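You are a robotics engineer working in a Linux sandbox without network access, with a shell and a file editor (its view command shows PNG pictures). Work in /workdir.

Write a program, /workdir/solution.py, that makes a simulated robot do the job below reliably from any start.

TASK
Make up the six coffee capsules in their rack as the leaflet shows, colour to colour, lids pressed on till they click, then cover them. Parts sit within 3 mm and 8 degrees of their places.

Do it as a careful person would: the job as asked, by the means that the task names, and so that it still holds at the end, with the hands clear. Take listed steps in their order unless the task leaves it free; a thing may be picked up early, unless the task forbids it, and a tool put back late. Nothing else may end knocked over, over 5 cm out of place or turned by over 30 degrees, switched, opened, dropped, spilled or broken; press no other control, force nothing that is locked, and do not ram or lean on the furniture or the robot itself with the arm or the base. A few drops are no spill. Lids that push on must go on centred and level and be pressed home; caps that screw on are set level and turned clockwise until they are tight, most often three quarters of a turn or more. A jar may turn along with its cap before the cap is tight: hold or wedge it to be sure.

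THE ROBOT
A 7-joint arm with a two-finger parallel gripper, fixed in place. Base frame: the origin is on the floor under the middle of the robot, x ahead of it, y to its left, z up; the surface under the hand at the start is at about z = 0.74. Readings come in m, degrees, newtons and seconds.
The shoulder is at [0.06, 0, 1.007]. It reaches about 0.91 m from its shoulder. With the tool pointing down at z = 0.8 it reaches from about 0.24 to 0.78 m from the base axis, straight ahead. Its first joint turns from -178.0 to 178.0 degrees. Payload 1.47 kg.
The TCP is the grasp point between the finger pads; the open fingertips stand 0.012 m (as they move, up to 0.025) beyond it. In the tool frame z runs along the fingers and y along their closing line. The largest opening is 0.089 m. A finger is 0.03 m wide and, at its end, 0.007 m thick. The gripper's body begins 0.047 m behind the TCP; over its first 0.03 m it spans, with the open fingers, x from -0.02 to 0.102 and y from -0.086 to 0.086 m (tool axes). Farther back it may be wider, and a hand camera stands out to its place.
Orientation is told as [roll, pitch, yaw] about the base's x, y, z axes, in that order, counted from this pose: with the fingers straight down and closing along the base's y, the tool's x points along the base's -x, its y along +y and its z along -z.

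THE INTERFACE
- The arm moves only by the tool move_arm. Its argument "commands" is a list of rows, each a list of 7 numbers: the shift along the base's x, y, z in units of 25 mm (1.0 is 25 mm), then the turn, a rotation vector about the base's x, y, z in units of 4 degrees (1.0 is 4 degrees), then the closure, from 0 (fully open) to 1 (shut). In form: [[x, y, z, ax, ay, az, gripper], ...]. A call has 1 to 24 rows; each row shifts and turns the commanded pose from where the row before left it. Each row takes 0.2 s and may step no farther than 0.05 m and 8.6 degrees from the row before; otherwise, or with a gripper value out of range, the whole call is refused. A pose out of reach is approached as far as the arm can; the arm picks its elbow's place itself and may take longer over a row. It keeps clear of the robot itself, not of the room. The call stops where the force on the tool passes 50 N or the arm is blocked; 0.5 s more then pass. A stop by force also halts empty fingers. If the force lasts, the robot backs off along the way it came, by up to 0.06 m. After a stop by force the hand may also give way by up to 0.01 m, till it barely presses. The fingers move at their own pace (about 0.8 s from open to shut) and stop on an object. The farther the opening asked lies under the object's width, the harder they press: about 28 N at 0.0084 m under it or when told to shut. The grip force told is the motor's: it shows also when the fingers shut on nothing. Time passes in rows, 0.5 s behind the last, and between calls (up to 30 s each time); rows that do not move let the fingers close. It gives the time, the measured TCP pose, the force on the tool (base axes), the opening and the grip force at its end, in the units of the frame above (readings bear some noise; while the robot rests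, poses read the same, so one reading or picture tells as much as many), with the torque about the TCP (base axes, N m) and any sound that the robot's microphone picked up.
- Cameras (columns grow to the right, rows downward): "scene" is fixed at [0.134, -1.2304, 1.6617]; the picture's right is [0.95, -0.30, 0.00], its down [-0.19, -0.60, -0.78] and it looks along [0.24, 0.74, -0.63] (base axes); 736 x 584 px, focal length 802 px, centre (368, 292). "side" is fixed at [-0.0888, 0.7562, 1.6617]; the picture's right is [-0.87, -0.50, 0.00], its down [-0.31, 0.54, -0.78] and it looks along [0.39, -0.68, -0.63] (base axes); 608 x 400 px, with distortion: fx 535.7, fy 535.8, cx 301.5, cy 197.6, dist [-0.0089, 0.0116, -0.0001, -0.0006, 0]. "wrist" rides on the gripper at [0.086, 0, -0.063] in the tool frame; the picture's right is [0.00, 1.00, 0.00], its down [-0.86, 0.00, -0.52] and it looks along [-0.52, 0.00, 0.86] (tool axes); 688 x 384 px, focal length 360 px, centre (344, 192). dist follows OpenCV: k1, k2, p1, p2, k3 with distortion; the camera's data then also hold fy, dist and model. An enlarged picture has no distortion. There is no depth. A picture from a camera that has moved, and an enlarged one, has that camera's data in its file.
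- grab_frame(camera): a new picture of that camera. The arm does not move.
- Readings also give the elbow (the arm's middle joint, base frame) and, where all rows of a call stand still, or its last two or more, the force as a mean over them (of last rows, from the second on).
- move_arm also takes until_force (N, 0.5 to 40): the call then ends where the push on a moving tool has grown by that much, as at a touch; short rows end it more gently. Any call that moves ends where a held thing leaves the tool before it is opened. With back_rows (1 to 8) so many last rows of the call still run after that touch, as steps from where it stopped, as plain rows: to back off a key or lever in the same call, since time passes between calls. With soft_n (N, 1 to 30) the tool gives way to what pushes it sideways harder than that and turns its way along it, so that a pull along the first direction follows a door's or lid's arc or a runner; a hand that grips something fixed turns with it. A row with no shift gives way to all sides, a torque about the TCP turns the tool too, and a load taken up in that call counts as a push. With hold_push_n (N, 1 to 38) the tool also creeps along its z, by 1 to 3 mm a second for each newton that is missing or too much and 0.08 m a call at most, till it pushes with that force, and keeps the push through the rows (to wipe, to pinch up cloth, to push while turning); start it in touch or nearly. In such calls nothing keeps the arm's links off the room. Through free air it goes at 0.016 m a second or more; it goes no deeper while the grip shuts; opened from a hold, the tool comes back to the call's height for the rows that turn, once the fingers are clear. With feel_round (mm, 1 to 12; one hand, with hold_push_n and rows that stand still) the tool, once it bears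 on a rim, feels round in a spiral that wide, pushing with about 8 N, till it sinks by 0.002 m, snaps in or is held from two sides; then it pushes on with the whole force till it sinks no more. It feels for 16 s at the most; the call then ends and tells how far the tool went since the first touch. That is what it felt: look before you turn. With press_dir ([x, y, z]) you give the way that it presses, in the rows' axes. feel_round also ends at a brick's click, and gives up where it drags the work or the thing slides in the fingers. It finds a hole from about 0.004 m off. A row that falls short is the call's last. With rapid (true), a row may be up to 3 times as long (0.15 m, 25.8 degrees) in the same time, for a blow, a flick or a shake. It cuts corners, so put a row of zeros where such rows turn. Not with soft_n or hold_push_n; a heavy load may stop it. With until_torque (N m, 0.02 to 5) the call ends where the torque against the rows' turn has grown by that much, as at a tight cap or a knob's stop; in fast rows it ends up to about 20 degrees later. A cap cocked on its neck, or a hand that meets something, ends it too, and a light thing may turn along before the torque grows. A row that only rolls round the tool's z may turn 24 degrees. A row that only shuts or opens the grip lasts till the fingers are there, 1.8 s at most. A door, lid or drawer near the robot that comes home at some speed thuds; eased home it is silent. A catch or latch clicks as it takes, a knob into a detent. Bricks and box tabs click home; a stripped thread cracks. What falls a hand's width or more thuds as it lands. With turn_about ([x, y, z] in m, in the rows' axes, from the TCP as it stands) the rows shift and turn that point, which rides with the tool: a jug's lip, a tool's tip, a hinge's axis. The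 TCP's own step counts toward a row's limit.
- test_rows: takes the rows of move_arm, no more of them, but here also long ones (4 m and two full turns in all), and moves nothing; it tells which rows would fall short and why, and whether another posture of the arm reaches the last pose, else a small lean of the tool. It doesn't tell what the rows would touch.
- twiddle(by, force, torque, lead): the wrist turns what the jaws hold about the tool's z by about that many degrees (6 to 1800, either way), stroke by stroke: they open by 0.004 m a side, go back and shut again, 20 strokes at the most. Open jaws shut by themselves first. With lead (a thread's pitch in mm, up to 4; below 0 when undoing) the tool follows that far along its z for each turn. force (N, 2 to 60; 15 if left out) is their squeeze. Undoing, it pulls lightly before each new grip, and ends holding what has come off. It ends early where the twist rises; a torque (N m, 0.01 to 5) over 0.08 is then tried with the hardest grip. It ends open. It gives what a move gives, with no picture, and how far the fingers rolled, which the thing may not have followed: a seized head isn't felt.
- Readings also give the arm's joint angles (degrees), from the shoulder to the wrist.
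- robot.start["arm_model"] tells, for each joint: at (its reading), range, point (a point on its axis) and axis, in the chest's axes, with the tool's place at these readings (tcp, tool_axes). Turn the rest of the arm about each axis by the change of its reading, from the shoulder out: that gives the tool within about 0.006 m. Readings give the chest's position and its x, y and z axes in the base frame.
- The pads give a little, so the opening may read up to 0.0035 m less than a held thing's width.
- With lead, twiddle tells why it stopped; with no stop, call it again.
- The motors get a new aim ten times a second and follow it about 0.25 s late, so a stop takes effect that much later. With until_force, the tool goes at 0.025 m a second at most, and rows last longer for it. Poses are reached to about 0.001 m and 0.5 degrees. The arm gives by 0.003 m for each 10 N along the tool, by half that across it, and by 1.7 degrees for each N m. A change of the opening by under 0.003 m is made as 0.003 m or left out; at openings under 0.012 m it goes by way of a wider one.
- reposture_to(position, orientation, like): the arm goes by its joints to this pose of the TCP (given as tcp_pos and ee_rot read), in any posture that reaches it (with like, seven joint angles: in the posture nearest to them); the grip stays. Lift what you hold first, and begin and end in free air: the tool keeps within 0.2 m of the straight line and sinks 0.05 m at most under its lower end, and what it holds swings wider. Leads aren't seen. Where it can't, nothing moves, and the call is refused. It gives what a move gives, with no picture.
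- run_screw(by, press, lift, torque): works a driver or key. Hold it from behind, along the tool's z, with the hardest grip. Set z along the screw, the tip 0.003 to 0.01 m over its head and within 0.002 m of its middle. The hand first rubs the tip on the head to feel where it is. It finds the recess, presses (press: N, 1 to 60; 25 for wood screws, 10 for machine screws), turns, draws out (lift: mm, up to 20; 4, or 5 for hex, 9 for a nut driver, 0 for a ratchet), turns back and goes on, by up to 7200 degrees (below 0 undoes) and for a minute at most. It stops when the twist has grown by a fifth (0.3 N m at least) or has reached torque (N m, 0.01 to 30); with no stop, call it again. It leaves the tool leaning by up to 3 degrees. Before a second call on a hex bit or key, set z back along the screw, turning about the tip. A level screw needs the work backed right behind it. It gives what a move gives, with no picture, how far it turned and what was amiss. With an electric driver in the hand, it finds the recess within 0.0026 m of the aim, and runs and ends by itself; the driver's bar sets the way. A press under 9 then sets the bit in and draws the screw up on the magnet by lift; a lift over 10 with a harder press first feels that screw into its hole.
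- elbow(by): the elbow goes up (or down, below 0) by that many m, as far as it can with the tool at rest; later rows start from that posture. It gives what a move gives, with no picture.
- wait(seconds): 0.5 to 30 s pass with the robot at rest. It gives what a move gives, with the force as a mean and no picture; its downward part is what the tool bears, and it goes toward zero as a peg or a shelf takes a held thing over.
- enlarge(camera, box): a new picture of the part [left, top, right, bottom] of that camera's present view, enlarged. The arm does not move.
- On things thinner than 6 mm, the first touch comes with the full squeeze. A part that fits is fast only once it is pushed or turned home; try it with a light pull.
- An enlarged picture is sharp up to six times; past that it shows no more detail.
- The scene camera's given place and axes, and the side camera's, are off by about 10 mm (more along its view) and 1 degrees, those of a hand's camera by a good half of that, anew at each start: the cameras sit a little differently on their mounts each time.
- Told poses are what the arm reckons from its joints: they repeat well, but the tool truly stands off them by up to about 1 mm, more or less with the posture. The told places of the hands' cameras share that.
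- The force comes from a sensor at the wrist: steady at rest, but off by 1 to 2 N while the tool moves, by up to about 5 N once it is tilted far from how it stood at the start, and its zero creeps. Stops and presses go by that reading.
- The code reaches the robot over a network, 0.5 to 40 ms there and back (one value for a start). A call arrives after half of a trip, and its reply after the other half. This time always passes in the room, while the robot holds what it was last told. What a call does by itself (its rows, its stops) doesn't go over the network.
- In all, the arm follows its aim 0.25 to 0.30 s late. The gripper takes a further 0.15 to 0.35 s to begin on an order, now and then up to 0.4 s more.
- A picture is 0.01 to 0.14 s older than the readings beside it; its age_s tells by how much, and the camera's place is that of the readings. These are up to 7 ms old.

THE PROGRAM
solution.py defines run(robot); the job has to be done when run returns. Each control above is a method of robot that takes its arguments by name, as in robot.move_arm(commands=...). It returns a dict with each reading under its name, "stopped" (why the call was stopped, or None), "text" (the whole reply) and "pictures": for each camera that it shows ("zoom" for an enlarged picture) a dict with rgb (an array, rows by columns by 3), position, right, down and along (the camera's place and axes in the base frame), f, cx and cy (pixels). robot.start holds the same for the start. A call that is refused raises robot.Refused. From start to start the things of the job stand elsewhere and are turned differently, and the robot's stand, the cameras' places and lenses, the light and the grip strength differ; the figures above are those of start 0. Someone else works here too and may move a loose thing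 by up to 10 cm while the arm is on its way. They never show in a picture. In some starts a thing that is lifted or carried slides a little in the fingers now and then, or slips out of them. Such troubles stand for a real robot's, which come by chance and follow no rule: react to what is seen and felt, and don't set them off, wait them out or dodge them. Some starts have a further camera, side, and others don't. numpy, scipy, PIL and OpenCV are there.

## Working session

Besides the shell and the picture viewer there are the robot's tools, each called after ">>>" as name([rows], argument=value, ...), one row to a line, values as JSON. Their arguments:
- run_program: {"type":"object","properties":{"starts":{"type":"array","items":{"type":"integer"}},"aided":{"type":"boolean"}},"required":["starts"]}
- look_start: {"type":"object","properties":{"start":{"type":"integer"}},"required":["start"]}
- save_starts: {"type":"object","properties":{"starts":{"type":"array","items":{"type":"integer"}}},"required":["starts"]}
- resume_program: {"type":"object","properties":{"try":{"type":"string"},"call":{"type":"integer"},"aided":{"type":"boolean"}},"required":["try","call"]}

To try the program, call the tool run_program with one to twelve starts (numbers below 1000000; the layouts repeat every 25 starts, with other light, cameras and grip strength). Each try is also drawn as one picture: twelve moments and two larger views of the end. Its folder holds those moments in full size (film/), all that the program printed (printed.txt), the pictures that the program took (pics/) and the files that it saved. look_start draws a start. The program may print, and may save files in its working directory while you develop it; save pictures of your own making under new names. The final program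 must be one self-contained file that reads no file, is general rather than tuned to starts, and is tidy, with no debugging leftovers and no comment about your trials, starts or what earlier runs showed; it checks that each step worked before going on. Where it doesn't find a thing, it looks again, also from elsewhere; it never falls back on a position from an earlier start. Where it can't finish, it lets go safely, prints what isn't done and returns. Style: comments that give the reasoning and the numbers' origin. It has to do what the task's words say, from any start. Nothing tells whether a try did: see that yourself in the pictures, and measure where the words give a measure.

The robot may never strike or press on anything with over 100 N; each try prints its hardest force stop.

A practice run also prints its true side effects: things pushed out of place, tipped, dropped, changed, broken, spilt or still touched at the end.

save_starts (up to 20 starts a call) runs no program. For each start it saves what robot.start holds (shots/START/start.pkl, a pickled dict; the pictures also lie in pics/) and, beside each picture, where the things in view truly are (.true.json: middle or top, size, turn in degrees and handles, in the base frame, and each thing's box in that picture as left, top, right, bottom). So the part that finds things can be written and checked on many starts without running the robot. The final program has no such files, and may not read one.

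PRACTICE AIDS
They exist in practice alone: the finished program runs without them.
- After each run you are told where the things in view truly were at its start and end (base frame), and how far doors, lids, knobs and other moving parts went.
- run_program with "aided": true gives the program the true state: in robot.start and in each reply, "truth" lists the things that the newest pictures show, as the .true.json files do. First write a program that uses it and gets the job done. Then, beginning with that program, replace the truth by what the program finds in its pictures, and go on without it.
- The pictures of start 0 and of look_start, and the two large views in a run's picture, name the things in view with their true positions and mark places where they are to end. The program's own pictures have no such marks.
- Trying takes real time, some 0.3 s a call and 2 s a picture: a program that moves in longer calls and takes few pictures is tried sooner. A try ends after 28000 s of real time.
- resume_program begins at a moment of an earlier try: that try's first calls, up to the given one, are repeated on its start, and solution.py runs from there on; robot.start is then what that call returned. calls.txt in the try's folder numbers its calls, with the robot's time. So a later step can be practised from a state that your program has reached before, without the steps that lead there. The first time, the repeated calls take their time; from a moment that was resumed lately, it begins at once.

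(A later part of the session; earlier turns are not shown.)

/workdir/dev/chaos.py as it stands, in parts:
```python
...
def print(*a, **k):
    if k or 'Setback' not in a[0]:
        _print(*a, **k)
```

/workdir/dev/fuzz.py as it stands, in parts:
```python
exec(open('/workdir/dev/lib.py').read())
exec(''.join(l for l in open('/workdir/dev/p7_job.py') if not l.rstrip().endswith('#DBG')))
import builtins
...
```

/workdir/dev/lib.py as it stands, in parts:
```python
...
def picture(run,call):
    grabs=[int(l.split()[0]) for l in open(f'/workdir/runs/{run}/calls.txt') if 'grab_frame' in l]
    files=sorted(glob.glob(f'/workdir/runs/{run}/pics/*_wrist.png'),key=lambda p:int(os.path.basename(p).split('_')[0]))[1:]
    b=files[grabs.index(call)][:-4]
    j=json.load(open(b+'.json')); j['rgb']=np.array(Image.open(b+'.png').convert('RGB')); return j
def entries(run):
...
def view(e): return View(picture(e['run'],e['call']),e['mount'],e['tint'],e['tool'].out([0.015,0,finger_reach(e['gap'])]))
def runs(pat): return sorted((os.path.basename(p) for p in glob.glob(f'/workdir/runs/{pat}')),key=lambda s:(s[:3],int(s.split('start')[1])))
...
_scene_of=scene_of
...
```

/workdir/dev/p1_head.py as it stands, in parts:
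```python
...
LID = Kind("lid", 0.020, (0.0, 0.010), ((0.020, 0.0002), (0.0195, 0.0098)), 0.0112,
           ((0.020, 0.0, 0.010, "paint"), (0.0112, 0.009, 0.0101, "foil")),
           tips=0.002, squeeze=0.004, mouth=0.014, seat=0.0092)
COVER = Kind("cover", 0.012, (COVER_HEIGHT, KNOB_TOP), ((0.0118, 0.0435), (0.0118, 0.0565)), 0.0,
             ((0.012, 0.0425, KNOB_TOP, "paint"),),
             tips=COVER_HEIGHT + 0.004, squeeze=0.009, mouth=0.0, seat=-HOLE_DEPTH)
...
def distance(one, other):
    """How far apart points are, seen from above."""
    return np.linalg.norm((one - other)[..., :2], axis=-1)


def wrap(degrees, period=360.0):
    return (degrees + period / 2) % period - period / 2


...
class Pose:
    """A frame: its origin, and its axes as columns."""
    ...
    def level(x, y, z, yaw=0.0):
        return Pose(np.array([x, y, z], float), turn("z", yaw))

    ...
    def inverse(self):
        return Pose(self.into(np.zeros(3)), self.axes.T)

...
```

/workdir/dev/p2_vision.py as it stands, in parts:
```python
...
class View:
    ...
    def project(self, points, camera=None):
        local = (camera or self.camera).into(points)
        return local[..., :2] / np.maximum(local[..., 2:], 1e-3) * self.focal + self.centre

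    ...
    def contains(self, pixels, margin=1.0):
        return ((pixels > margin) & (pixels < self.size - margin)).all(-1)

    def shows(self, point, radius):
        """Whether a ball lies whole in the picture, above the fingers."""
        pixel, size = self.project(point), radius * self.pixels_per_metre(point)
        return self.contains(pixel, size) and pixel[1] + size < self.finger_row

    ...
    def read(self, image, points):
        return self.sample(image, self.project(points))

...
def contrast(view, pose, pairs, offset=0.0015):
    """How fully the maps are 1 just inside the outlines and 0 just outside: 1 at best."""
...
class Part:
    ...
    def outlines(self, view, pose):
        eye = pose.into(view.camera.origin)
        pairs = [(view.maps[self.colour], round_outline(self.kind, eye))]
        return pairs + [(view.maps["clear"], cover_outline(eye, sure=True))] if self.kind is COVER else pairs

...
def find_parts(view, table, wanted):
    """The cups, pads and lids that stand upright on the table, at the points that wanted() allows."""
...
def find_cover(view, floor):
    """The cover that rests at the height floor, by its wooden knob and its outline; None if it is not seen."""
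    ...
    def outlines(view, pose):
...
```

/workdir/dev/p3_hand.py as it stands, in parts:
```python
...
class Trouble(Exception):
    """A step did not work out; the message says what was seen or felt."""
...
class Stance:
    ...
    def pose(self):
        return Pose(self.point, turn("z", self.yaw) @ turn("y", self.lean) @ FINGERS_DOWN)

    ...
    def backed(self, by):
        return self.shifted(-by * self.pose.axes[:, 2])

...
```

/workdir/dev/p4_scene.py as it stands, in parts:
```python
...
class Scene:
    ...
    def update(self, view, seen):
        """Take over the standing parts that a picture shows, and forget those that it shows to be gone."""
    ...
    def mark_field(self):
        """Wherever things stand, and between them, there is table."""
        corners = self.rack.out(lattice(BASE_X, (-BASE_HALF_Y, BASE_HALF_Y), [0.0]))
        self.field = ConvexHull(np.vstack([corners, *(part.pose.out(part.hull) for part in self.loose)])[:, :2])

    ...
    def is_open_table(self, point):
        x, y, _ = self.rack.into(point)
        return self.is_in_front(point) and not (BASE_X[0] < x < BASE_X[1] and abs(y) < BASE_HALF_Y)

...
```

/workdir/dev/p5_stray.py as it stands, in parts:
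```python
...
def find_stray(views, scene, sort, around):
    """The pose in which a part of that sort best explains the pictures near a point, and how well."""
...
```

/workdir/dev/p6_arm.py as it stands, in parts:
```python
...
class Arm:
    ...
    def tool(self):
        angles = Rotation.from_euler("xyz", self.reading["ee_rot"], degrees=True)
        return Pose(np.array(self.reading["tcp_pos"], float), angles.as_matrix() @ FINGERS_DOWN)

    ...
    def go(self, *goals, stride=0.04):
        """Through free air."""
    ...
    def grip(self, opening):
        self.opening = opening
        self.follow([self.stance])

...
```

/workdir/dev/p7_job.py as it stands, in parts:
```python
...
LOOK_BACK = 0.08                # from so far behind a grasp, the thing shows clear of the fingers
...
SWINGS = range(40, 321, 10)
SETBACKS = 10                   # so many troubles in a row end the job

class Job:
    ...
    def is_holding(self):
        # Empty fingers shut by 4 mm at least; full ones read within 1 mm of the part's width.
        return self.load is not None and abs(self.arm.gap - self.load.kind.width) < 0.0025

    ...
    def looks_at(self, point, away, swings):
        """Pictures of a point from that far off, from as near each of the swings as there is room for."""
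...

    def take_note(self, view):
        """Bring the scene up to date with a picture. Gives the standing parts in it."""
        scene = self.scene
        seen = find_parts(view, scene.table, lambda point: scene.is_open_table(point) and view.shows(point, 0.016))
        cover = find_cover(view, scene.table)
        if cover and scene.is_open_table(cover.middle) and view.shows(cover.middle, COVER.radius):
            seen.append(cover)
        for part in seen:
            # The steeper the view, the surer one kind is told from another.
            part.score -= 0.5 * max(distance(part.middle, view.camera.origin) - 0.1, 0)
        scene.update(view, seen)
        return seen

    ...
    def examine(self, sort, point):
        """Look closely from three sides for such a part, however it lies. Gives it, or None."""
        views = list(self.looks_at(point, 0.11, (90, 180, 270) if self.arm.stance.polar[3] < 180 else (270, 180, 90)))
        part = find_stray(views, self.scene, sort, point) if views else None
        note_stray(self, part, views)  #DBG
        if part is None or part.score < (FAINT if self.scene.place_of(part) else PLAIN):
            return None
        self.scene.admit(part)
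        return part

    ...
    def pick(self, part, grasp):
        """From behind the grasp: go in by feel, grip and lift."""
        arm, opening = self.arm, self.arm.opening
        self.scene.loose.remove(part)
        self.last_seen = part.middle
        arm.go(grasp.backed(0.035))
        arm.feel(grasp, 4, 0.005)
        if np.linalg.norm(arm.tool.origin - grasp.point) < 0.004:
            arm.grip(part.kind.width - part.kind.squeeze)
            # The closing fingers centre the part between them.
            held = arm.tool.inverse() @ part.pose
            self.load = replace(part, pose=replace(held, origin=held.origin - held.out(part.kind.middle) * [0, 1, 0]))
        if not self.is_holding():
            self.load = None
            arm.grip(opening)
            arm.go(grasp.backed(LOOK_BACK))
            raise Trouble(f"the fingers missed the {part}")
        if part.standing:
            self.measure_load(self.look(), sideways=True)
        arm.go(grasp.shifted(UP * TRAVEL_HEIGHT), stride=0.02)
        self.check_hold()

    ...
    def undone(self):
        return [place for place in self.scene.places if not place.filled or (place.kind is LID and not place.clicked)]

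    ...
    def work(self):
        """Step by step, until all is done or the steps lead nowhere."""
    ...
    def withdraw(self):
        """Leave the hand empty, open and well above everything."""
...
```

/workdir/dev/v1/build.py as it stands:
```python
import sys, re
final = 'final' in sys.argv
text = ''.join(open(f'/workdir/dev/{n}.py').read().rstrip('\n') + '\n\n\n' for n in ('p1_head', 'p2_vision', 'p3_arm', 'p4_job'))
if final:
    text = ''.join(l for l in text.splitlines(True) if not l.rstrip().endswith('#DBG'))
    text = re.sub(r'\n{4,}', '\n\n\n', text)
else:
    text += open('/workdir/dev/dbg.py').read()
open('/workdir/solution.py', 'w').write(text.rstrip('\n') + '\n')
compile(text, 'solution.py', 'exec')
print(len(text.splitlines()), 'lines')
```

View /tmp/a.png

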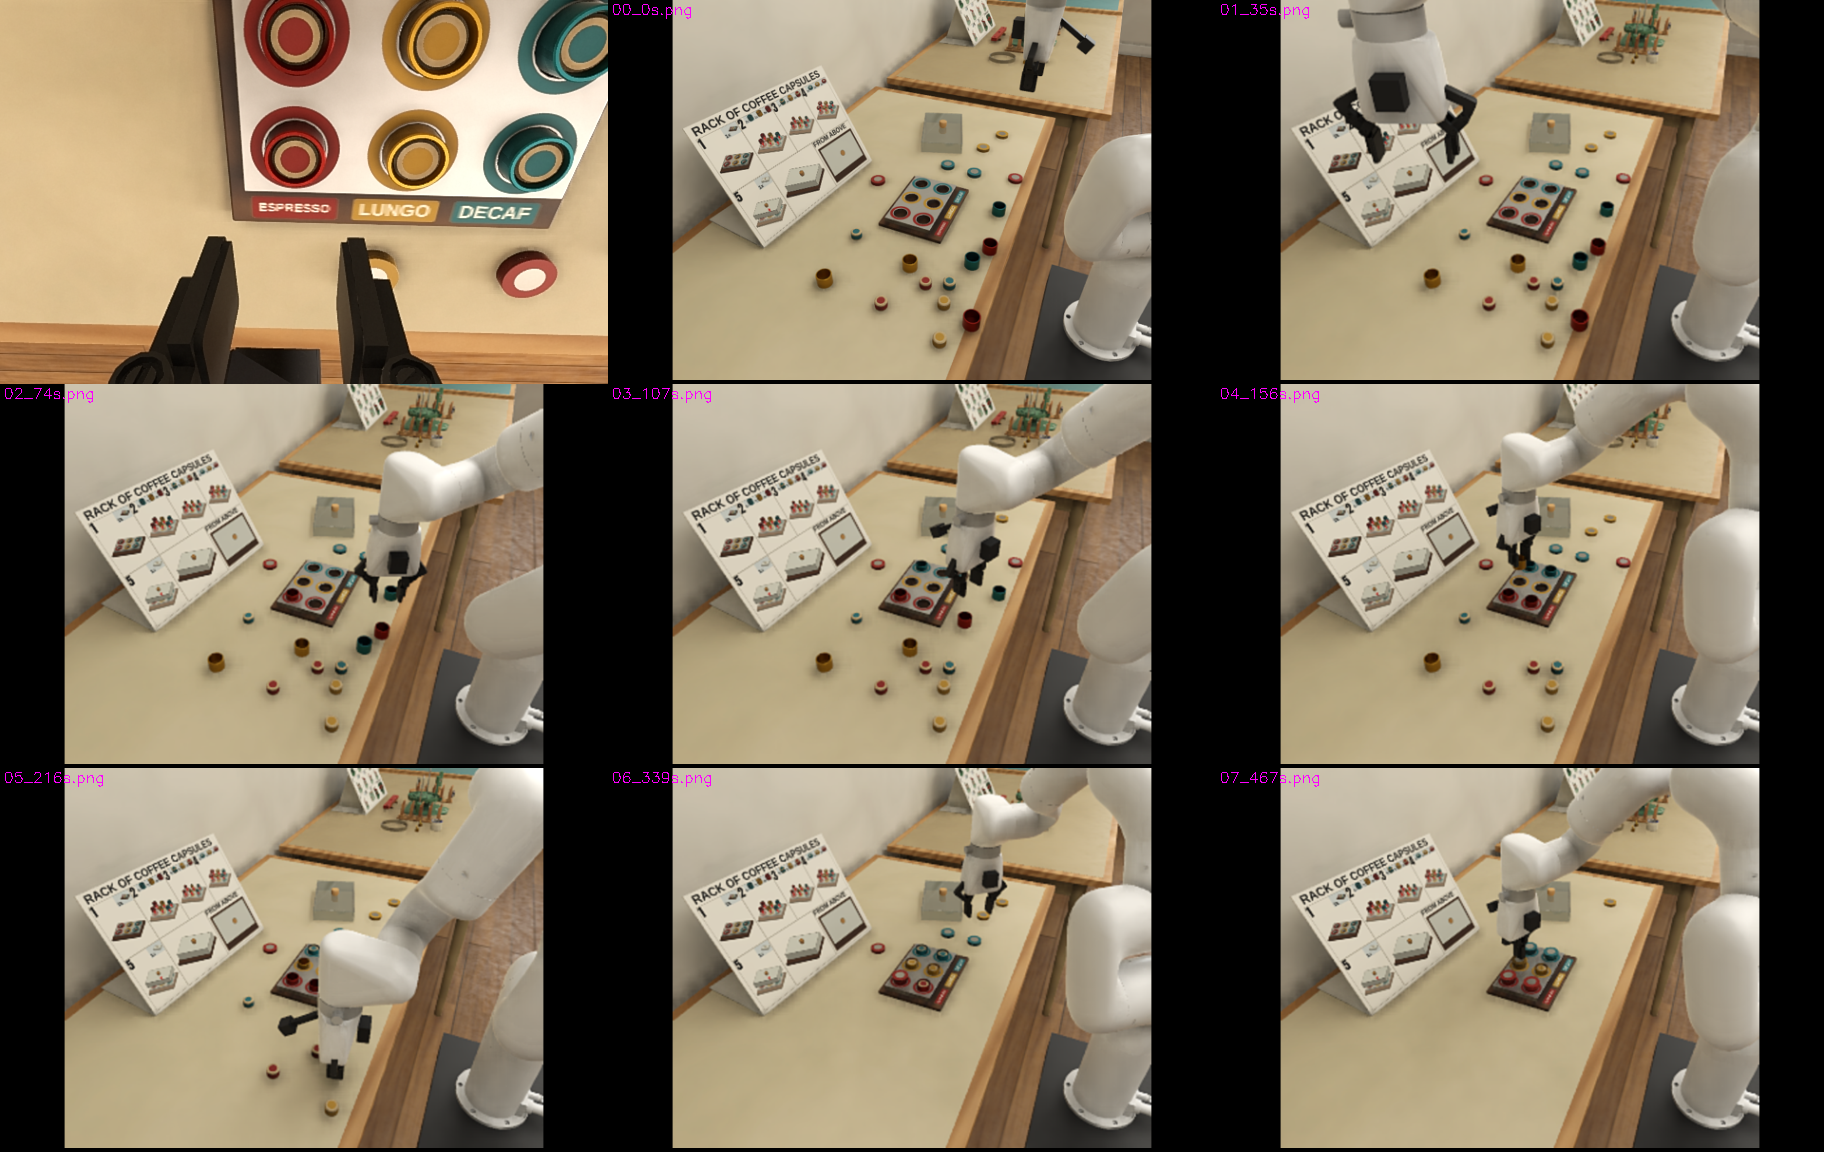

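```bash
cd /workdir; nproc; cat dev/dbg.py; cat > /tmp/cov.py <<'E'
exec(open('/workdir/dev/lib.py').read())
from multiprocessing import Pool
cv2.setNumThreads(1)
def job(run):
    out=[]
    es=entries(run)
    for e in es:
        if not e.get('leaflet') or not e.get('rack'): continue
        cov=[l for l in e.get('loose',[]) if l[0]=='cover']
        if len(cov)!=1: continue
        true=Pose(*cov[0][2])
        try: v=view(e)
        except Exception as x: continue
        sc=_scene_of(e)
        t=time.time(); c=find_cover(v,e['table']); t=time.time()-t
        if c is None:
            px=v.project(true.out(COVER.middle))
            if v.contains(px,15): out.append((run,e['call'],None,px.round().tolist(),v.finger_row,t))
            continue
        k=contrast(v,c.pose,c.outlines(v,c.pose)[:1])
        out.append((run,e['call'],dict(open=sc.is_open_table(c.middle),shows=bool(v.shows(c.middle,COVER.radius)),knob=k,score=c.score,err=distance(c.middle,true.origin),yaw=wrap(c.pose.yaw-true.yaw,180)),v.project(c.middle).round().tolist(),v.finger_row,t))
    return out
if __name__=='__main__':
    with Pool() as p: res=sum(p.map(job,runs('03[1-4]_*'),1),[])
    pickle.dump(res,open('/tmp/cov.pkl','wb')); print(len(res))
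E
OMP_NUM_THREADS=1 OPENBLAS_NUM_THREADS=1 timeout 560 python3 /tmp/cov.py
```

```text
2


# development logging
import pickle, sys
CALLS = [0]
TRUTH = [None]


def note(text):
    with open("dev.txt", "a") as file:
        print(f"[{CALLS[0]}] {text}", file=file)


def note_call(control, reading, arguments):
    CALLS[0] += 1
    if control == "grab_frame":
        TRUTH[0] = reading.get("truth")
        return
    extra = [line for line in reading["text"].splitlines() if not line.startswith(
        ("t:", "tcp", "ee_", "wrist", "ft_", "finger", "joint", "elbow", "chest", "mean", "stops so"))]
    options = {k: v for k, v in arguments.items() if k in ("until_force", "hold_push_n")}
    with open("calls_dev.txt", "a") as file:
        print(f"[{CALLS[0]}] t {reading['t']} rows {len(arguments.get('commands', []))} {options} p {reading['tcp_pos']} "
              f"rot {reading['ee_rot']} F {reading['wrist_force']} T {reading['ft_torque']} gap {reading['finger_gap']} {reading['finger_force']} q {reading['joint angles']} "
              f"{[e[:90] for e in extra]}", file=file)


def truths(part):
    return [t for t in TRUTH[0] or [] if t['name'].split()[-1] == part.kind.name and (part.kind is COVER or t['name'].startswith(part.colour))]


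def note_stray(job, part, views):
    if part is None:
        return note("stray none")
    t = min(truths(part), key=lambda t: np.linalg.norm(t['centre'] - part.middle), default=None)
    note(f"stray {part} {part.score:.2f} at {(job.scene.rack.into(part.middle) * 1e3).round()} tilt {part.pose.tilt:.0f} "
         f"mouth {mouth_shows(views, part.pose):.2f} truth {t and (((t['centre'] - part.middle) * 1e3).round(1), t.get('tilt'))}")


def note_trouble(job, trouble):
    note(f"TROUBLE {trouble} (tool in rack {(job.scene.rack.into(job.arm.tool.origin) * 1e3).round()})")


def note_view(job):
    plain = lambda pose: pose and (pose.origin, pose.axes)
    tag, tool = sys._getframe(2).f_code.co_name, job.arm.tool
    if job.load and TRUTH[0]:
        believed = tool.out(job.load.middle if job.load.kind is not COVER else job.load.pose.out(UP * 0.029))
        t = min(truths(job.load), key=lambda t: np.linalg.norm(t['centre'] - believed), default=None)
        if t and np.linalg.norm(t['centre'] - believed) < 0.03:
            note(f"   truth {tag}: off {((t['centre'] - believed) @ turn('z', job.arm.stance.yaw) * 1e3).round(1)} tilt {t.get('tilt')}")
    with open("views.pkl", "ab") as file:
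        pickle.dump(dict(call=CALLS[0], tag=tag, mount=job.mount, tint=job.tint, tool=plain(tool), gap=job.arm.gap,
                         table=job.scene.table, rack=plain(job.scene.rack), rows=job.scene.rows, leaflet=plain(job.scene.leaflet),
                         truth=TRUTH[0], name=str(job.load or ''), held=job.load and plain(job.load.pose),
                         filled=[p.filled for p in job.scene.places],
                         loose=[(p.kind.name, p.colour, plain(p.pose), p.score, p.standing) for p in job.scene.loose]), file)
72
```

```bash
cd /workdir; for r in runs/03[1-5]_*; do echo -n "$r:$(ls $r/pics 2>/dev/null | wc -l):$(ls $r/views.pkl 2>/dev/null | wc -l) "; done; echo; df -h /workdir | tail -1; python3 - <<'E'
import pickle
res=pickle.load(open('/tmp/cov.pkl','rb'))
for r in res[:80]:
    d=r[2]
    print(r[0],r[1],d and {k:(round(float(v),3)) for k,v in d.items()},r[3],round(r[4]),round(r[5],2))
E
```

```text
runs/031_start101:192:1 runs/031_start102:196:1 runs/031_start103:202:1 runs/031_start105:218:1 runs/031_start108:196:1 runs/031_start109:258:1 runs/031_start110:242:1 runs/031_start111:200:1 runs/031_start129:208:1 runs/031_start131:218:1 runs/031_start133:200:1 runs/031_start135:224:1 runs/032_start150:380:1 runs/032_start151:192:1 runs/032_start152:198:1 runs/032_start153:272:1 runs/032_start154:202:1 runs/032_start155:214:1 runs/032_start156:214:1 runs/032_start157:198:1 runs/032_start158:196:1 runs/032_start159:192:1 runs/032_start160:232:1 runs/032_start161:200:1 runs/033_start175:210:1 runs/033_start176:192:1 runs/033_start177:200:1 runs/033_start178:204:1 runs/033_start179:208:1 runs/033_start180:196:1 runs/033_start181:220:1 runs/033_start182:226:1 runs/033_start183:200:1 runs/033_start184:218:1 runs/033_start185:208:1 runs/033_start186:206:1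 runs/034_start150:190:1 runs/034_start184:194:1 runs/034_start203:216:1 runs/034_start206:224:1 runs/034_start208:196:1 runs/034_start210:196:1 runs/035_start12:196:0 runs/035_start13:194:0 runs/035_start14:194:0 runs/035_start15:194:0 runs/035_start16:208:0 runs/035_start17:190:0 runs/035_start18:318:0 runs/035_start19:202:0 runs/035_start20:206:0 runs/035_start21:208:0 runs/035_start22:202:0 runs/035_start23:196:0 
/dev/vda        252G  7.6G   74G  10% /
031_start101 374 {'open': 1.0, 'shows': 0.0, 'knob': 0.679, 'score': 0.555, 'err': 0.001, 'yaw': -0.365} [87.0, 300.0] 232 0.03
031_start101 403 {'open': 1.0, 'shows': 1.0, 'knob': 0.932, 'score': 1.0, 'err': 0.002, 'yaw': 0.321} [344.0, 164.0] 229 0.03
031_start102 433 {'open': 1.0, 'shows': 1.0, 'knob': 0.928, 'score': 1.0, 'err': 0.001, 'yaw': -0.029} [340.0, 178.0] 239 0.03
031_start103 430 {'open': 1.0, 'shows': 1.0, 'knob': 0.989, 'score': 1.0, 'err': 0.003, 'yaw': 0.002} [326.0, 180.0] 256 0.03
031_start105 470 {'open': 1.0, 'shows': 1.0, 'knob': 0.948, 'score': 1.0, 'err': 0.0, 'yaw': -0.046} [339.0, 173.0] 246 0.03
031_start108 173 None [653.0, 116.0] 258 0.03
031_start108 298 None [666.0, 116.0] 262 0.02
031_start108 434 {'open': 1.0, 'shows': 1.0, 'knob': 0.91, 'score': 1.0, 'err': 0.001, 'yaw': 0.03} [338.0, 183.0] 259 0.03
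031_start109 548 {'open': 1.0, 'shows': 1.0, 'knob': 0.86, 'score': 1.0, 'err': 0.001, 'yaw': -0.024} [331.0, 184.0] 255 0.03
031_start110 169 {'open': 1.0, 'shows': 1.0, 'knob': 0.664, 'score': 0.846, 'err': 0.002, 'yaw': -0.036} [560.0, 131.0] 252 0.05
031_start110 171 None [472.0, 279.0] 251 0.04
031_start110 173 None [379.0, 364.0] 251 0.1
031_start110 207 {'open': 1.0, 'shows': 1.0, 'knob': 0.677, 'score': 1.0, 'err': 0.001, 'yaw': 0.056} [119.0, 129.0] 251 0.03
031_start110 209 {'open': 1.0, 'shows': 0.0, 'knob': 0.724, 'score': 0.782, 'err': 0.001, 'yaw': -0.117} [208.0, 279.0] 249 0.03
031_start110 211 None [301.0, 363.0] 251 0.07
031_start110 482 {'open': 1.0, 'shows': 1.0, 'knob': 0.82, 'score': 1.0, 'err': 0.001, 'yaw': -0.097} [341.0, 188.0] 249 0.03
031_start111 438 {'open': 1.0, 'shows': 1.0, 'knob': 0.962, 'score': 1.0, 'err': 0.004, 'yaw': 0.002} [336.0, 158.0] 227 0.03
031_start129 465 {'open': 1.0, 'shows': 1.0, 'knob': 0.878, 'score': 1.0, 'err': 0.001, 'yaw': -0.128} [337.0, 180.0] 240 0.03
031_start131 85 None [671.0, 195.0] 266 0.03
031_start131 263 None [649.0, 183.0] 262 0.04
031_start131 341 None [657.0, 187.0] 267 0.04
031_start131 483 {'open': 1.0, 'shows': 1.0, 'knob': 0.921, 'score': 1.0, 'err': 0.001, 'yaw': -0.05} [345.0, 184.0] 262 0.03
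031_start133 446 {'open': 1.0, 'shows': 1.0, 'knob': 0.763, 'score': 1.0, 'err': 0.002, 'yaw': 0.089} [337.0, 158.0] 222 0.05
031_start135 490 {'open': 1.0, 'shows': 1.0, 'knob': 0.938, 'score': 1.0, 'err': 0.002, 'yaw': -0.03} [361.0, 175.0] 239 0.03
032_start150 698 {'open': 1.0, 'shows': 1.0, 'knob': 0.977, 'score': 1.0, 'err': 0.003, 'yaw': -0.225} [349.0, 165.0] 222 0.04
032_start151 374 {'open': 1.0, 'shows': 0.0, 'knob': 0.773, 'score': 0.987, 'err': 0.0, 'yaw': 0.18} [85.0, 290.0] 225 0.03
032_start151 402 {'open': 1.0, 'shows': 1.0, 'knob': 0.776, 'score': 1.0, 'err': 0.0, 'yaw': 0.181} [342.0, 158.0] 221 0.04
032_start152 427 {'open': 1.0, 'shows': 1.0, 'knob': 0.984, 'score': 1.0, 'err': 0.001, 'yaw': 0.056} [352.0, 172.0] 232 0.03
032_start153 599 {'open': 1.0, 'shows': 1.0, 'knob': 0.871, 'score': 1.0, 'err': 0.003, 'yaw': -0.118} [337.0, 172.0] 235 0.03
032_start154 453 {'open': 1.0, 'shows': 1.0, 'knob': 0.933, 'score': 1.0, 'err': 0.003, 'yaw': -0.031} [351.0, 189.0] 251 0.03
032_start155 460 {'open': 1.0, 'shows': 1.0, 'knob': 0.937, 'score': 1.0, 'err': 0.003, 'yaw': -0.162} [337.0, 178.0] 251 0.03
032_start156 59 None [656.0, 175.0] 232 0.05
032_start156 254 None [630.0, 163.0] 230 0.05
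032_start156 287 None [668.0, 27.0] 230 0.04
032_start156 330 None [635.0, 169.0] 235 0.05
032_start156 472 {'open': 1.0, 'shows': 1.0, 'knob': 0.947, 'score': 1.0, 'err': 0.003, 'yaw': -0.289} [338.0, 166.0] 231 0.05
032_start157 435 {'open': 1.0, 'shows': 1.0, 'knob': 0.99, 'score': 1.0, 'err': 0.003, 'yaw': -0.165} [343.0, 187.0] 252 0.03
032_start158 170 None [656.0, 107.0] 257 0.03
032_start158 292 None [660.0, 114.0] 260 0.02
032_start158 398 None [672.0, 336.0] 261 0.02
032_start158 426 {'open': 1.0, 'shows': 1.0, 'knob': 0.902, 'score': 1.0, 'err': 0.002, 'yaw': 0.081} [340.0, 186.0] 257 0.03
032_start159 407 {'open': 1.0, 'shows': 1.0, 'knob': 0.961, 'score': 1.0, 'err': 0.002, 'yaw': 0.053} [340.0, 173.0] 239 0.03
032_start160 503 {'open': 1.0, 'shows': 1.0, 'knob': 0.983, 'score': 1.0, 'err': 0.0, 'yaw': -0.024} [327.0, 188.0] 250 0.03
032_start161 434 {'open': 1.0, 'shows': 1.0, 'knob': 0.877, 'score': 1.0, 'err': 0.001, 'yaw': -0.099} [354.0, 168.0] 238 0.03
033_start175 449 {'open': 1.0, 'shows': 1.0, 'knob': 0.875, 'score': 1.0, 'err': 0.004, 'yaw': -0.405} [343.0, 179.0] 243 0.04
033_start176 375 None [74.0, 326.0] 265 0.05
033_start176 402 {'open': 1.0, 'shows': 1.0, 'knob': 0.847, 'score': 1.0, 'err': 0.001, 'yaw': 0.174} [347.0, 178.0] 260 0.04
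033_start177 428 {'open': 1.0, 'shows': 1.0, 'knob': 0.952, 'score': 1.0, 'err': 0.004, 'yaw': -0.256} [341.0, 160.0] 229 0.03
033_start178 440 {'open': 1.0, 'shows': 1.0, 'knob': 0.74, 'score': 1.0, 'err': 0.004, 'yaw': 0.293} [345.0, 175.0] 244 0.03
033_start179 466 {'open': 1.0, 'shows': 1.0, 'knob': 0.907, 'score': 1.0, 'err': 0.001, 'yaw': -0.188} [336.0, 176.0] 227 0.03
033_start180 431 {'open': 1.0, 'shows': 1.0, 'knob': 0.921, 'score': 1.0, 'err': 0.002, 'yaw': -0.143} [349.0, 175.0] 248 0.03
033_start181 272 None [653.0, 175.0] 269 0.03
033_start181 349 None [659.0, 179.0] 273 0.04
033_start181 495 {'open': 1.0, 'shows': 1.0, 'knob': 0.915, 'score': 1.0, 'err': 0.001, 'yaw': -0.09} [331.0, 184.0] 270 0.03
033_start182 498 {'open': 1.0, 'shows': 1.0, 'knob': 0.892, 'score': 1.0, 'err': 0.001, 'yaw': -0.209} [348.0, 178.0] 230 0.03
033_start183 184 None [664.0, 107.0] 249 0.03
033_start183 312 None [673.0, 109.0] 253 0.02
033_start183 443 {'open': 1.0, 'shows': 1.0, 'knob': 0.735, 'score': 0.832, 'err': 0.002, 'yaw': -0.043} [355.0, 180.0] 251 0.03
033_start184 420 {'open': 1.0, 'shows': 1.0, 'knob': 0.899, 'score': 1.0, 'err': 0.001, 'yaw': 0.175} [356.0, 173.0] 251 0.03
033_start184 460 {'open': 1.0, 'shows': 1.0, 'knob': 0.856, 'score': 1.0, 'err': 0.0, 'yaw': -0.014} [359.0, 174.0] 251 0.05
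033_start184 502 {'open': 1.0, 'shows': 1.0, 'knob': 0.873, 'score': 1.0, 'err': 0.0, 'yaw': 0.371} [356.0, 173.0] 250 0.04
033_start185 430 {'open': 1.0, 'shows': 1.0, 'knob': 0.978, 'score': 1.0, 'err': 0.002, 'yaw': -0.05} [327.0, 166.0] 224 0.03
033_start186 439 {'open': 1.0, 'shows': 1.0, 'knob': 0.9, 'score': 1.0, 'err': 0.003, 'yaw': -0.02} [340.0, 167.0] 235 0.03
034_start150 401 {'open': 1.0, 'shows': 1.0, 'knob': 0.956, 'score': 1.0, 'err': 0.0, 'yaw': 0.045} [350.0, 168.0] 221 0.04
034_start184 419 {'open': 1.0, 'shows': 1.0, 'knob': 0.922, 'score': 1.0, 'err': 0.001, 'yaw': 0.051} [361.0, 173.0] 251 0.03
034_start203 470 {'open': 1.0, 'shows': 1.0, 'knob': 0.954, 'score': 1.0, 'err': 0.002, 'yaw': -0.076} [341.0, 175.0] 241 0.03
034_start206 58 None [664.0, 173.0] 232 0.04
034_start206 273 None [636.0, 159.0] 230 0.04
034_start206 352 None [652.0, 165.0] 234 0.04
034_start206 509 {'open': 1.0, 'shows': 1.0, 'knob': 0.911, 'score': 1.0, 'err': 0.003, 'yaw': -0.24} [353.0, 159.0] 231 0.04
034_start208 426 {'open': 1.0, 'shows': 1.0, 'knob': 0.917, 'score': 1.0, 'err': 0.001, 'yaw': 0.116} [340.0, 161.0] 228 0.03
034_start210 419 {'open': 1.0, 'shows': 1.0, 'knob': 0.932, 'score': 1.0, 'err': 0.001, 'yaw': -0.055} [351.0, 185.0] 244 0.03
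```

```bash
cd /workdir/dev; mkdir -p v035; cp p*.py v035/; python3 - <<'E'
import re
p='p7_job.py'; s=open(p).read()
def rep(a,b):
    global s
    assert s.count(a)==1,(s.count(a),a)
    s=s.replace(a,b)
rep('''    def take_note(self, view):
        """Bring the scene up to date with a picture. Gives the standing parts in it."""
        scene = self.scene
        seen = find_parts(view, scene.table, lambda point: scene.is_open_table(point) and view.shows(point, 0.016))
        cover = find_cover(view, scene.table)
        if cover and scene.is_open_table(cover.middle) and view.shows(cover.middle, COVER.radius):
            seen.append(cover)
''','''    def cover_in(self, view):
        """The cover that a picture shows on the table, as a list."""
        cover = find_cover(view, self.scene.table)
        if cover is None or not self.scene.is_open_table(cover.middle):
            return []
        # Beside the fingers the knob will do too, if well over half of its outline shows.
        knob = contrast(view, cover.pose, cover.outlines(view, cover.pose)[:1])
        return [cover] if view.shows(cover.middle, COVER.radius) or knob > 0.6 else []

    def take_note(self, view):
        """Bring the scene up to date with a picture. Gives the standing parts in it."""
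        scene = self.scene
        seen = find_parts(view, scene.table, lambda point: scene.is_open_table(point) and view.shows(point, 0.016))
        seen += self.cover_in(view)
''')
rep('''        part = find_stray(views, self.scene, sort, point) if views else None
''','''        # The cover is the one large thing that may have been moved into the way.
        for view in views:
            self.scene.update(view, self.cover_in(view))
        part = find_stray(views, self.scene, sort, point) if views else None
''')
rep('''        if np.linalg.norm(arm.tool.origin - grasp.point) < 0.004:
            arm.grip(part.kind.width - part.kind.squeeze)
            # The closing fingers centre the part between them.
            held = arm.tool.inverse() @ part.pose
            self.load = replace(part, pose=replace(held, origin=held.origin - held.out(part.kind.middle) * [0, 1, 0]))
        if not self.is_holding():
''','''        if np.linalg.norm(arm.tool.origin - grasp.point) > 0.004:
            arm.go(grasp.backed(LOOK_BACK))
            # Something is not where it was noted, and it may be too large to make out from close by.
            for view in self.looks_at(part.middle, 0.27, (270, 90)):
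                self.take_note(view)
            raise Trouble(f"the fingers met something on their way to the {part}")
        arm.grip(part.kind.width - part.kind.squeeze)
        # The closing fingers centre the part between them.
        held = arm.tool.inverse() @ part.pose
        self.load = replace(part, pose=replace(held, origin=held.origin - held.out(part.kind.middle) * [0, 1, 0]))
        if not self.is_holding():
''')
rep("SETBACKS = 10 ","SETBACKS = 15 ")
open(p,'w').write(s)
E
cat > /tmp/cov2.py <<'E'
exec(open('/workdir/dev/lib.py').read())
from multiprocessing import Pool
cv2.setNumThreads(1)
def job(run):
    out=[]
    es=entries(run)
    ref=next(e for e in es if e.get('leaflet') and any(l[0]=='cover' for l in e['loose']))
    true=Pose(*[l for l in ref['loose'] if l[0]=='cover'][0][2]); sc=_scene_of(ref)
    for e in es:
        if e['tag'] not in('look_from',): continue
        v=view(e)
        c=find_cover(v,e['table'])
        if c is None or not sc.is_open_table(c.middle): continue
        k=contrast(v,c.pose,c.outlines(v,c.pose)[:1])
        out.append((run,e['call'],bool(v.shows(c.middle,COVER.radius)),round(k,2),round(c.score,2),round(distance(c.middle,true.origin)*1e3,1),round(wrap(c.pose.yaw-true.yaw,180),1),v.project(c.middle).round().tolist()))
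    return out
if __name__=='__main__':
    with Pool() as p: res=sum(p.map(job,runs('03[1-4]_*'),1),[])
    print(len(res))
    for r in res:
        if not r[2] or r[5]>5 or abs(r[6])>2: print(r)
E
OMP_NUM_THREADS=1 OPENBLAS_NUM_THREADS=1 timeout 560 python3 /tmp/cov2.py
```

```text
127
('031_start101', 43, False, 0.87, 1.0, np.float64(0.1), 0.2, [332.0, 290.0])
('031_start102', 39, False, 0.81, 0.77, np.float64(3.0), -0.5, [219.0, 321.0])
('031_start103', 41, False, 0.81, 1.0, np.float64(1.6), -0.1, [283.0, 352.0])
('031_start105', 41, False, 0.91, 1.0, np.float64(0.5), -0.0, [256.0, 269.0])
('031_start108', 41, False, 0.81, 1.0, np.float64(1.0), -0.1, [382.0, 342.0])
('031_start109', 41, False, 0.83, 0.72, np.float64(2.9), -0.1, [285.0, 311.0])
('031_start110', 39, False, 0.71, 1.0, np.float64(0.3), -0.0, [209.0, 278.0])
('031_start110', 41, False, 0.67, 0.67, np.float64(1.0), 0.4, [302.0, 365.0])
('031_start110', 209, False, 0.72, 0.78, np.float64(0.9), -0.1, [208.0, 279.0])
('031_start111', 41, False, 0.9, 1.0, np.float64(1.3), -0.1, [274.0, 289.0])
('031_start129', 39, False, 0.8, 1.0, np.float64(1.4), 0.3, [219.0, 283.0])
('031_start129', 41, False, 0.76, 0.71, np.float64(4.9), 0.4, [315.0, 364.0])
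('031_start131', 41, False, 0.81, 0.94, np.float64(1.6), -1.3, [399.0, 329.0])
('031_start133', 39, False, 0.69, 1.0, np.float64(1.5), -0.1, [311.0, 256.0])
('031_start133', 41, False, 0.7, 1.0, np.float64(3.9), -0.3, [382.0, 333.0])
('031_start135', 39, False, 0.84, 0.91, np.float64(0.8), -0.1, [221.0, 274.0])
('031_start135', 41, False, 0.72, 0.92, np.float64(0.6), -0.0, [313.0, 358.0])
('032_start150', 39, False, 0.79, 1.0, np.float64(1.6), 0.2, [164.0, 250.0])
('032_start150', 41, False, 0.67, 1.0, np.float64(1.4), -0.0, [259.0, 340.0])
('032_start150', 425, False, 0.5, 1.0, np.float64(1.1), 0.0, [533.0, 291.0])
('032_start150', 511, False, 0.71, 0.88, np.float64(1.0), 0.3, [373.0, 361.0])
('032_start150', 514, False, 0.8, 0.81, np.float64(0.9), -0.1, [309.0, 346.0])
('032_start150', 542, False, 0.61, 0.88, np.float64(2.8), 0.2, [119.0, 346.0])
('032_start150', 576, False, 0.64, 1.0, np.float64(1.0), 0.0, [94.0, 255.0])
('032_start150', 653, False, 0.63, 0.79, np.float64(2.2), 0.3, [61.0, 344.0])
('032_start151', 43, False, 0.69, 1.0, np.float64(0.3), 0.1, [331.0, 290.0])
('032_start152', 37, False, 0.38, 0.59, np.float64(0.8), -0.2, [18.0, -4.0])
('032_start152', 41, False, 0.85, 0.71, np.float64(0.4), -0.4, [222.0, 328.0])
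('032_start153', 41, False, 0.81, 1.0, np.float64(1.2), -0.3, [197.0, 256.0])
('032_start153', 43, False, 0.8, 1.0, np.float64(0.8), -0.2, [287.0, 344.0])
('032_start154', 39, False, 0.87, 0.91, np.float64(1.2), 0.3, [231.0, 284.0])
('032_start154', 41, False, 0.81, 0.59, np.float64(1.7), 0.7, [322.0, 369.0])
('032_start155', 43, False, 0.95, 1.0, np.float64(0.9), 0.1, [260.0, 272.0])
('032_start156', 41, False, 0.93, 0.94, np.float64(4.0), -0.6, [399.0, 317.0])
('032_start157', 43, False, 0.85, 0.99, np.float64(2.2), 0.3, [283.0, 347.0])
('032_start158', 41, False, 0.82, 1.0, np.float64(1.6), 0.1, [383.0, 342.0])
('032_start159', 43, False, 0.92, 1.0, np.float64(1.4), 0.0, [292.0, 307.0])
('032_start160', 39, False, 0.88, 1.0, np.float64(1.2), 0.1, [211.0, 275.0])
('032_start160', 41, False, 0.81, 0.89, np.float64(1.6), 0.4, [305.0, 359.0])
('032_start161', 41, False, 0.84, 1.0, np.float64(0.9), 0.1, [280.0, 293.0])
('033_start175', 41, False, 0.78, 1.0, np.float64(3.7), -0.6, [275.0, 343.0])
('033_start176', 43, False, 0.84, 1.0, np.float64(0.7), 0.1, [367.0, 298.0])
('033_start177', 43, False, 0.85, 0.85, np.float64(2.4), -0.2, [217.0, 322.0])
('033_start178', 42, False, 0.62, 1.0, np.float64(1.5), -0.3, [289.0, 351.0])
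('033_start179', 39, False, 0.82, 0.91, np.float64(1.2), 0.5, [220.0, 284.0])
('033_start179', 41, False, 0.81, 0.58, np.float64(2.9), 0.8, [315.0, 369.0])
('033_start180', 41, False, 0.88, 1.0, np.float64(0.6), -0.0, [267.0, 271.0])
('033_start181', 41, False, 0.79, 0.94, np.float64(0.9), -1.1, [394.0, 324.0])
('033_start182', 41, False, 0.81, 0.97, np.float64(0.8), -0.0, [289.0, 336.0])
('033_start184', 41, False, 0.84, 1.0, np.float64(0.7), 0.0, [310.0, 312.0])
('033_start184', 457, True, 0.95, 1.0, np.float64(582.4), 58.3, [352.0, 132.0])
('033_start184', 499, True, 0.88, 1.0, np.float64(174.7), -9.8, [353.0, 135.0])
('033_start185', 39, False, 0.87, 1.0, np.float64(0.7), 0.1, [208.0, 270.0])
('033_start185', 41, False, 0.79, 1.0, np.float64(0.5), 0.1, [301.0, 354.0])
('033_start186', 41, False, 0.87, 1.0, np.float64(0.6), 0.0, [275.0, 293.0])
('034_start150', 41, False, 0.76, 1.0, np.float64(0.8), 0.1, [280.0, 340.0])
('034_start184', 41, False, 0.84, 1.0, np.float64(0.5), -0.1, [312.0, 312.0])
('034_start203', 39, False, 0.93, 1.0, np.float64(0.3), -0.0, [195.0, 258.0])
('034_start203', 41, False, 0.86, 1.0, np.float64(1.9), -0.2, [286.0, 350.0])
('034_start206', 41, False, 0.8, 0.94, np.float64(5.0), -0.1, [399.0, 316.0])
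('034_start208', 39, False, 0.97, 1.0, np.float64(1.7), -0.0, [311.0, 256.0])
('034_start208', 41, False, 0.88, 1.0, np.float64(2.0), 0.0, [382.0, 335.0])
('034_start210', 39, False, 0.85, 1.0, np.float64(0.5), -0.0, [216.0, 276.0])
('034_start210', 41, False, 0.78, 0.91, np.float64(1.7), 0.1, [307.0, 359.0])
```

```bash
cd /workdir/dev; cat build.py sm.sh; python3 build.py; python3 -m pyflakes ../solution.py 2>&1 | head
```

```text
import sys, re, glob
final = 'final' in sys.argv
text = ''.join(open(n).read().rstrip('\n') + '\n\n\n' for n in sorted(glob.glob('/workdir/dev/p[0-9]_*.py')))
if final:
    text = ''.join(l for l in text.splitlines(True) if not l.rstrip().endswith('#DBG'))
    text = re.sub(r'\n{4,}', '\n\n\n', text)
else:
    text += open('/workdir/dev/dbg.py').read()
    for extra in sys.argv[1:]:
        text += '\n\n' + open('/workdir/dev/' + extra).read()
open('/workdir/solution.py', 'w').write(text.rstrip('\n') + '\n')
compile(text, 'solution.py', 'exec')
print(len(text.splitlines()), 'lines')
#!/bin/bash
# short summary of the troubles in runs
for r in "$@"; do echo "=== $r: $(tail -1 /workdir/runs/$r/printed.txt | cut -c1-100)"; grep -h "CHAOS\|TROUBLE\|^\[[0-9]*\] stray\|take.*False" /workdir/runs/$r/dev.txt | grep -v "TROUBLE chaos" | sed 's/array//; s/; the commanded pose is now the measured one//; s/  */ /g' | cut -c1-135; done
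2024 lines
python3.13: No module named pyflakes
```

>>> run_program(starts=[18], aided=true)

```text
start 18: the program ran to its end; ended at 670 s after 547 calls; force stops 0; side effects: none; picture: runs/038_start18/film.png
truly, at the start (base frame, m): red capsule cup middle [0.297, -0.117, 0.753], turned -3.0 degrees; red coffee pad middle [0.39, 0.033, 0.749], turned 172.0 degrees; red capsule cup middle [0.278, 0.083, 0.753], turned 111.0 degrees; red coffee pad middle [0.45, 0.114, 0.749], turned -71.0 degrees; gold capsule cup middle [0.44, 0.0, 0.753], turned 17.0 degrees; gold coffee pad middle [0.319, 0.142, 0.749], turned -104.0 degrees; gold capsule cup middle [0.584, 0.108, 0.753], turned -53.0 degrees; gold coffee pad middle [0.339, 0.064, 0.749], turned 11.0 degrees; teal capsule cup middle [0.311, -0.254, 0.753], turned 98.0 degrees; teal coffee pad middle [0.593, -0.037, 0.749], turned 144.0 degrees; teal capsule cup middle [0.321, -0.06, 0.753], turned 154.0 degrees; teal coffee pad middle [0.346, 0.015, 0.749], turned 91.0 degrees; clear cover middle [0.575, -0.56, 0.769], turned -71.0 degrees; red capsule lid middle [0.65, -0.253, 0.745], turned -78.0 degrees; red capsule lid middle [0.304, -0.413, 0.745], turned -21.0 degrees; gold capsule lid middle [0.398, -0.642, 0.745], turned 106.0 degrees
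truly, at the end (base frame, m): red capsule cup middle [0.465, -0.134, 0.763], turned 46.0 degrees; red coffee pad middle [0.526, -0.135, 0.763], turned 153.0 degrees; red capsule cup middle [0.526, -0.135, 0.763], turned 74.0 degrees; red coffee pad middle [0.464, -0.134, 0.763], turned -97.0 degrees; gold capsule cup middle [0.525, -0.2, 0.763], turned -5.0 degrees; gold coffee pad middle [0.465, -0.201, 0.763], turned -157.0 degrees; gold capsule cup middle [0.465, -0.2, 0.763], turned -94.0 degrees; gold coffee pad middle [0.525, -0.199, 0.763], turned -24.0 degrees; teal capsule cup middle [0.465, -0.265, 0.763], turned 104.0 degrees; teal coffee pad middle [0.465, -0.265, 0.763], turned 111.0 degrees; teal capsule cup middle [0.525, -0.265, 0.763], turned 139.0 degrees; teal coffee pad middle [0.525, -0.264, 0.763], turned 28.0 degrees; clear cover middle [0.496, -0.201, 0.779], turned -90.0 degrees; red capsule lid middle [0.465, -0.134, 0.775], turned -53.0 degrees; red capsule lid middle [0.526, -0.135, 0.775], turned -49.0 degrees; gold capsule lid middle [0.465, -0.2, 0.775], turned 142.0 degrees
Setback: the gold cup does not go into its place.
Setback: the arm stopped on its way (stopped in row 14: the held thing left the tool; the commanded pose is now the measured one).
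Setback: the arm stopped on its way (stopped in row 5: the held thing left the tool; the commanded pose is now the measured one).
Setback: the arm stopped on its way (stopped in row 7: the held thing left the tool; the commanded pose is now the measured one).
Setback: the arm stopped on its way (stopped in row 13: the held thing left the tool; the commanded pose is now the measured one).
Setback: the fingers missed the red lid.
Setback: the gold lid has left the fingers.
Done: six cups, pads and clicked lids are in the rack, under the cover.
```

```bash
cd /workdir; bash dev/sm.sh 038_start18; grep -n -B14 -A3 "does not go" runs/038_start18/dev.txt | cut -c1-200
```

```text
=== 038_start18: Done: six cups, pads and clicked lids are in the rack, under the cover.
[159] TROUBLE the gold cup does not go into its place (tool in rack [-29. 0. 37.])
[195] TROUBLE the arm stopped on its way (stopped in row 14: the held thing left the tool) (tool in rack [-106. -133. 83.])
[239] TROUBLE the arm stopped on its way (stopped in row 5: the held thing left the tool) (tool in rack [ 4. 168. 82.])
[267] TROUBLE the arm stopped on its way (stopped in row 7: the held thing left the tool) (tool in rack [-32. 151. 82.])
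[327] TROUBLE the arm stopped on its way (stopped in row 13: the held thing left the tool) (tool in rack [-139. 98. 73.])
[338] TROUBLE the fingers missed the red lid (tool in rack [-166. 55. 84.])
[497] TROUBLE the gold lid has left the fingers (tool in rack [ -93. -275. 14.])
79-[138] load 0.44 shift [1.6 0.  0. ] yaw 0.0
80-[139]    stance [-26.301, 0.452, 0.848, 179.994, 0.0] cost 0.0 room 0.051
81-[139] track 19 room 0.042
82-[141]    truth insert: off [-1.4 -0.1  1.1] tilt 0
83-[141] load 0.42 shift [0.  0.  0.1] yaw 0.0
84-[141] rack 0.83 [ 1.6 -0.1  0. ] -0.12
85-[143] touch gold cup short 12.0 of 12.0
86-[144] eased gold cup short 11.9 force [-0.1  0.7  5.4] torque [-0.01 -0.05  0.  ]
87-[145] eased gold cup short 11.0 force [-1.4  0.7  5.9] torque [-0.02  0.05 -0.01]
88-[149] again gold cup short 11.2
89-[150] eased gold cup short 9.6 force [-1.6  0.6  6.3] torque [-0.06  0.03  0.  ]
90-[154] again gold cup short 9.5
91-[155] eased gold cup short 7.7 force [-1.7 -0.4  4.2] torque [0.   0.01 0.  ]
92-[159] again gold cup short 8.2
93:[159] TROUBLE the gold cup does not go into its place (tool in rack [-29.   0.  37.])
94-[160]    stance [0.708, 0.463, 0.78, 179.999, 0.0] cost 0.6 room 0.044
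95-[160] track 15 room 0.046
96-[166] == search gold cup
```

```bash
cd /workdir/dev; cat > /tmp/mk.py <<'E'
exec(open('/workdir/dev/lib.py').read())
es=entries('038_start18')
e=next(e for e in es if e.get('leaflet') and e['tag']=='confirm')
sc=_scene_of(e); sc.mark_field()
cov=[l for l in e['loose'] if l[0]=='cover'][0]
st=dict(mount=e['mount'].tolist(),tint=np.asarray(e['tint']).tolist(),table=float(e['table']),rows=e['rows'],rack=[*map(float,e['rack'].origin),e['rack'].yaw],
        leaflet=[*map(float,sc.leaflet.origin),sc.leaflet.yaw],cover=[*map(float,cov[2][0]),Pose(*cov[2]).yaw],field=sc.field.points[sc.field.vertices].round(4).tolist())
open('/workdir/dev/x_stale.py','w').write(f"STATE = {st!r}\n"+'''
def run(robot):
    job = Job(robot)
    scene = job.scene = Scene(Pose.level(*STATE["rack"]), STATE["rows"])
    job.mount, job.tint, scene.table = np.array(STATE["mount"]), np.array(STATE["tint"]), STATE["table"]
    scene.leaflet, scene.field = Pose.level(*STATE["leaflet"]), ConvexHull(np.array(STATE["field"]))
    scene.loose = [Part(COVER, "wood", Pose.level(*STATE["cover"]))]
    for place in scene.places[:-1]:
        place.filled = place.clicked = not (place.kind is LID and place.colour == "gold" and place.spot[0] < 0)
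    job.arm.opening = robot.start["finger_gap"]
    job.last_seen = np.array([0.38, -0.47, 0.76])
    if BLIND:
        real = job.cover_in
        job.cover_in = lambda view: real(view) if job.setbacks or sys._getframe(2).f_code.co_name == "pick" else []
    job.work()
    job.withdraw()
    print(job.undone())
''')
E
python3 /tmp/mk.py; echo "BLIND = False" > x_b0.py; echo "BLIND = True" > x_b1.py; python3 build.py x_b0.py x_stale.py
```

```text
2047 lines
```

>>> resume_program(try="035_start18", call=418, aided=true)

```text
start 18: the program ran to its end; ended at 606 s after 77 calls; force stops 0; side effects: none; picture: runs/039_start18/film.png
truly, at the start (base frame, m): red capsule cup middle [0.297, -0.117, 0.753], turned -3.0 degrees; red coffee pad middle [0.39, 0.033, 0.749], turned 172.0 degrees; red capsule cup middle [0.278, 0.083, 0.753], turned 111.0 degrees; red coffee pad middle [0.45, 0.114, 0.749], turned -71.0 degrees; gold capsule cup middle [0.44, 0.0, 0.753], turned 17.0 degrees; gold coffee pad middle [0.319, 0.142, 0.749], turned -104.0 degrees; gold capsule cup middle [0.584, 0.108, 0.753], turned -53.0 degrees; gold coffee pad middle [0.339, 0.064, 0.749], turned 11.0 degrees; teal capsule cup middle [0.311, -0.254, 0.753], turned 98.0 degrees; teal coffee pad middle [0.593, -0.037, 0.749], turned 144.0 degrees; teal capsule cup middle [0.321, -0.06, 0.753], turned 154.0 degrees; teal coffee pad middle [0.346, 0.015, 0.749], turned 91.0 degrees; clear cover middle [0.575, -0.56, 0.769], turned -71.0 degrees; red capsule lid middle [0.65, -0.253, 0.745], turned -78.0 degrees; red capsule lid middle [0.304, -0.413, 0.745], turned -21.0 degrees; gold capsule lid middle [0.398, -0.642, 0.745], turned 106.0 degrees
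truly, at the end (base frame, m): red capsule cup middle [0.465, -0.134, 0.763], turned 40.0 degrees; red coffee pad middle [0.526, -0.134, 0.763], turned 153.0 degrees; red capsule cup middle [0.526, -0.135, 0.763], turned 74.0 degrees; red coffee pad middle [0.465, -0.135, 0.763], turned -105.0 degrees; gold capsule cup middle [0.525, -0.2, 0.763], turned -6.0 degrees; gold coffee pad middle [0.465, -0.2, 0.763], turned -156.0 degrees; gold capsule cup middle [0.465, -0.2, 0.763], turned -90.0 degrees; gold coffee pad middle [0.524, -0.201, 0.763], turned -26.0 degrees; teal capsule cup middle [0.465, -0.266, 0.763], turned 110.0 degrees; teal coffee pad middle [0.465, -0.265, 0.763], turned 112.0 degrees; teal capsule cup middle [0.525, -0.266, 0.763], turned 131.0 degrees; teal coffee pad middle [0.525, -0.266, 0.763], turned 0.0 degrees; clear cover middle [0.496, -0.2, 0.779], turned -90.0 degrees; red capsule lid middle [0.465, -0.134, 0.775], turned -94.0 degrees; red capsule lid middle [0.526, -0.135, 0.775], turned 22.0 degrees; gold capsule lid middle [0.465, -0.2, 0.775], turned 4.0 degrees
[]
```

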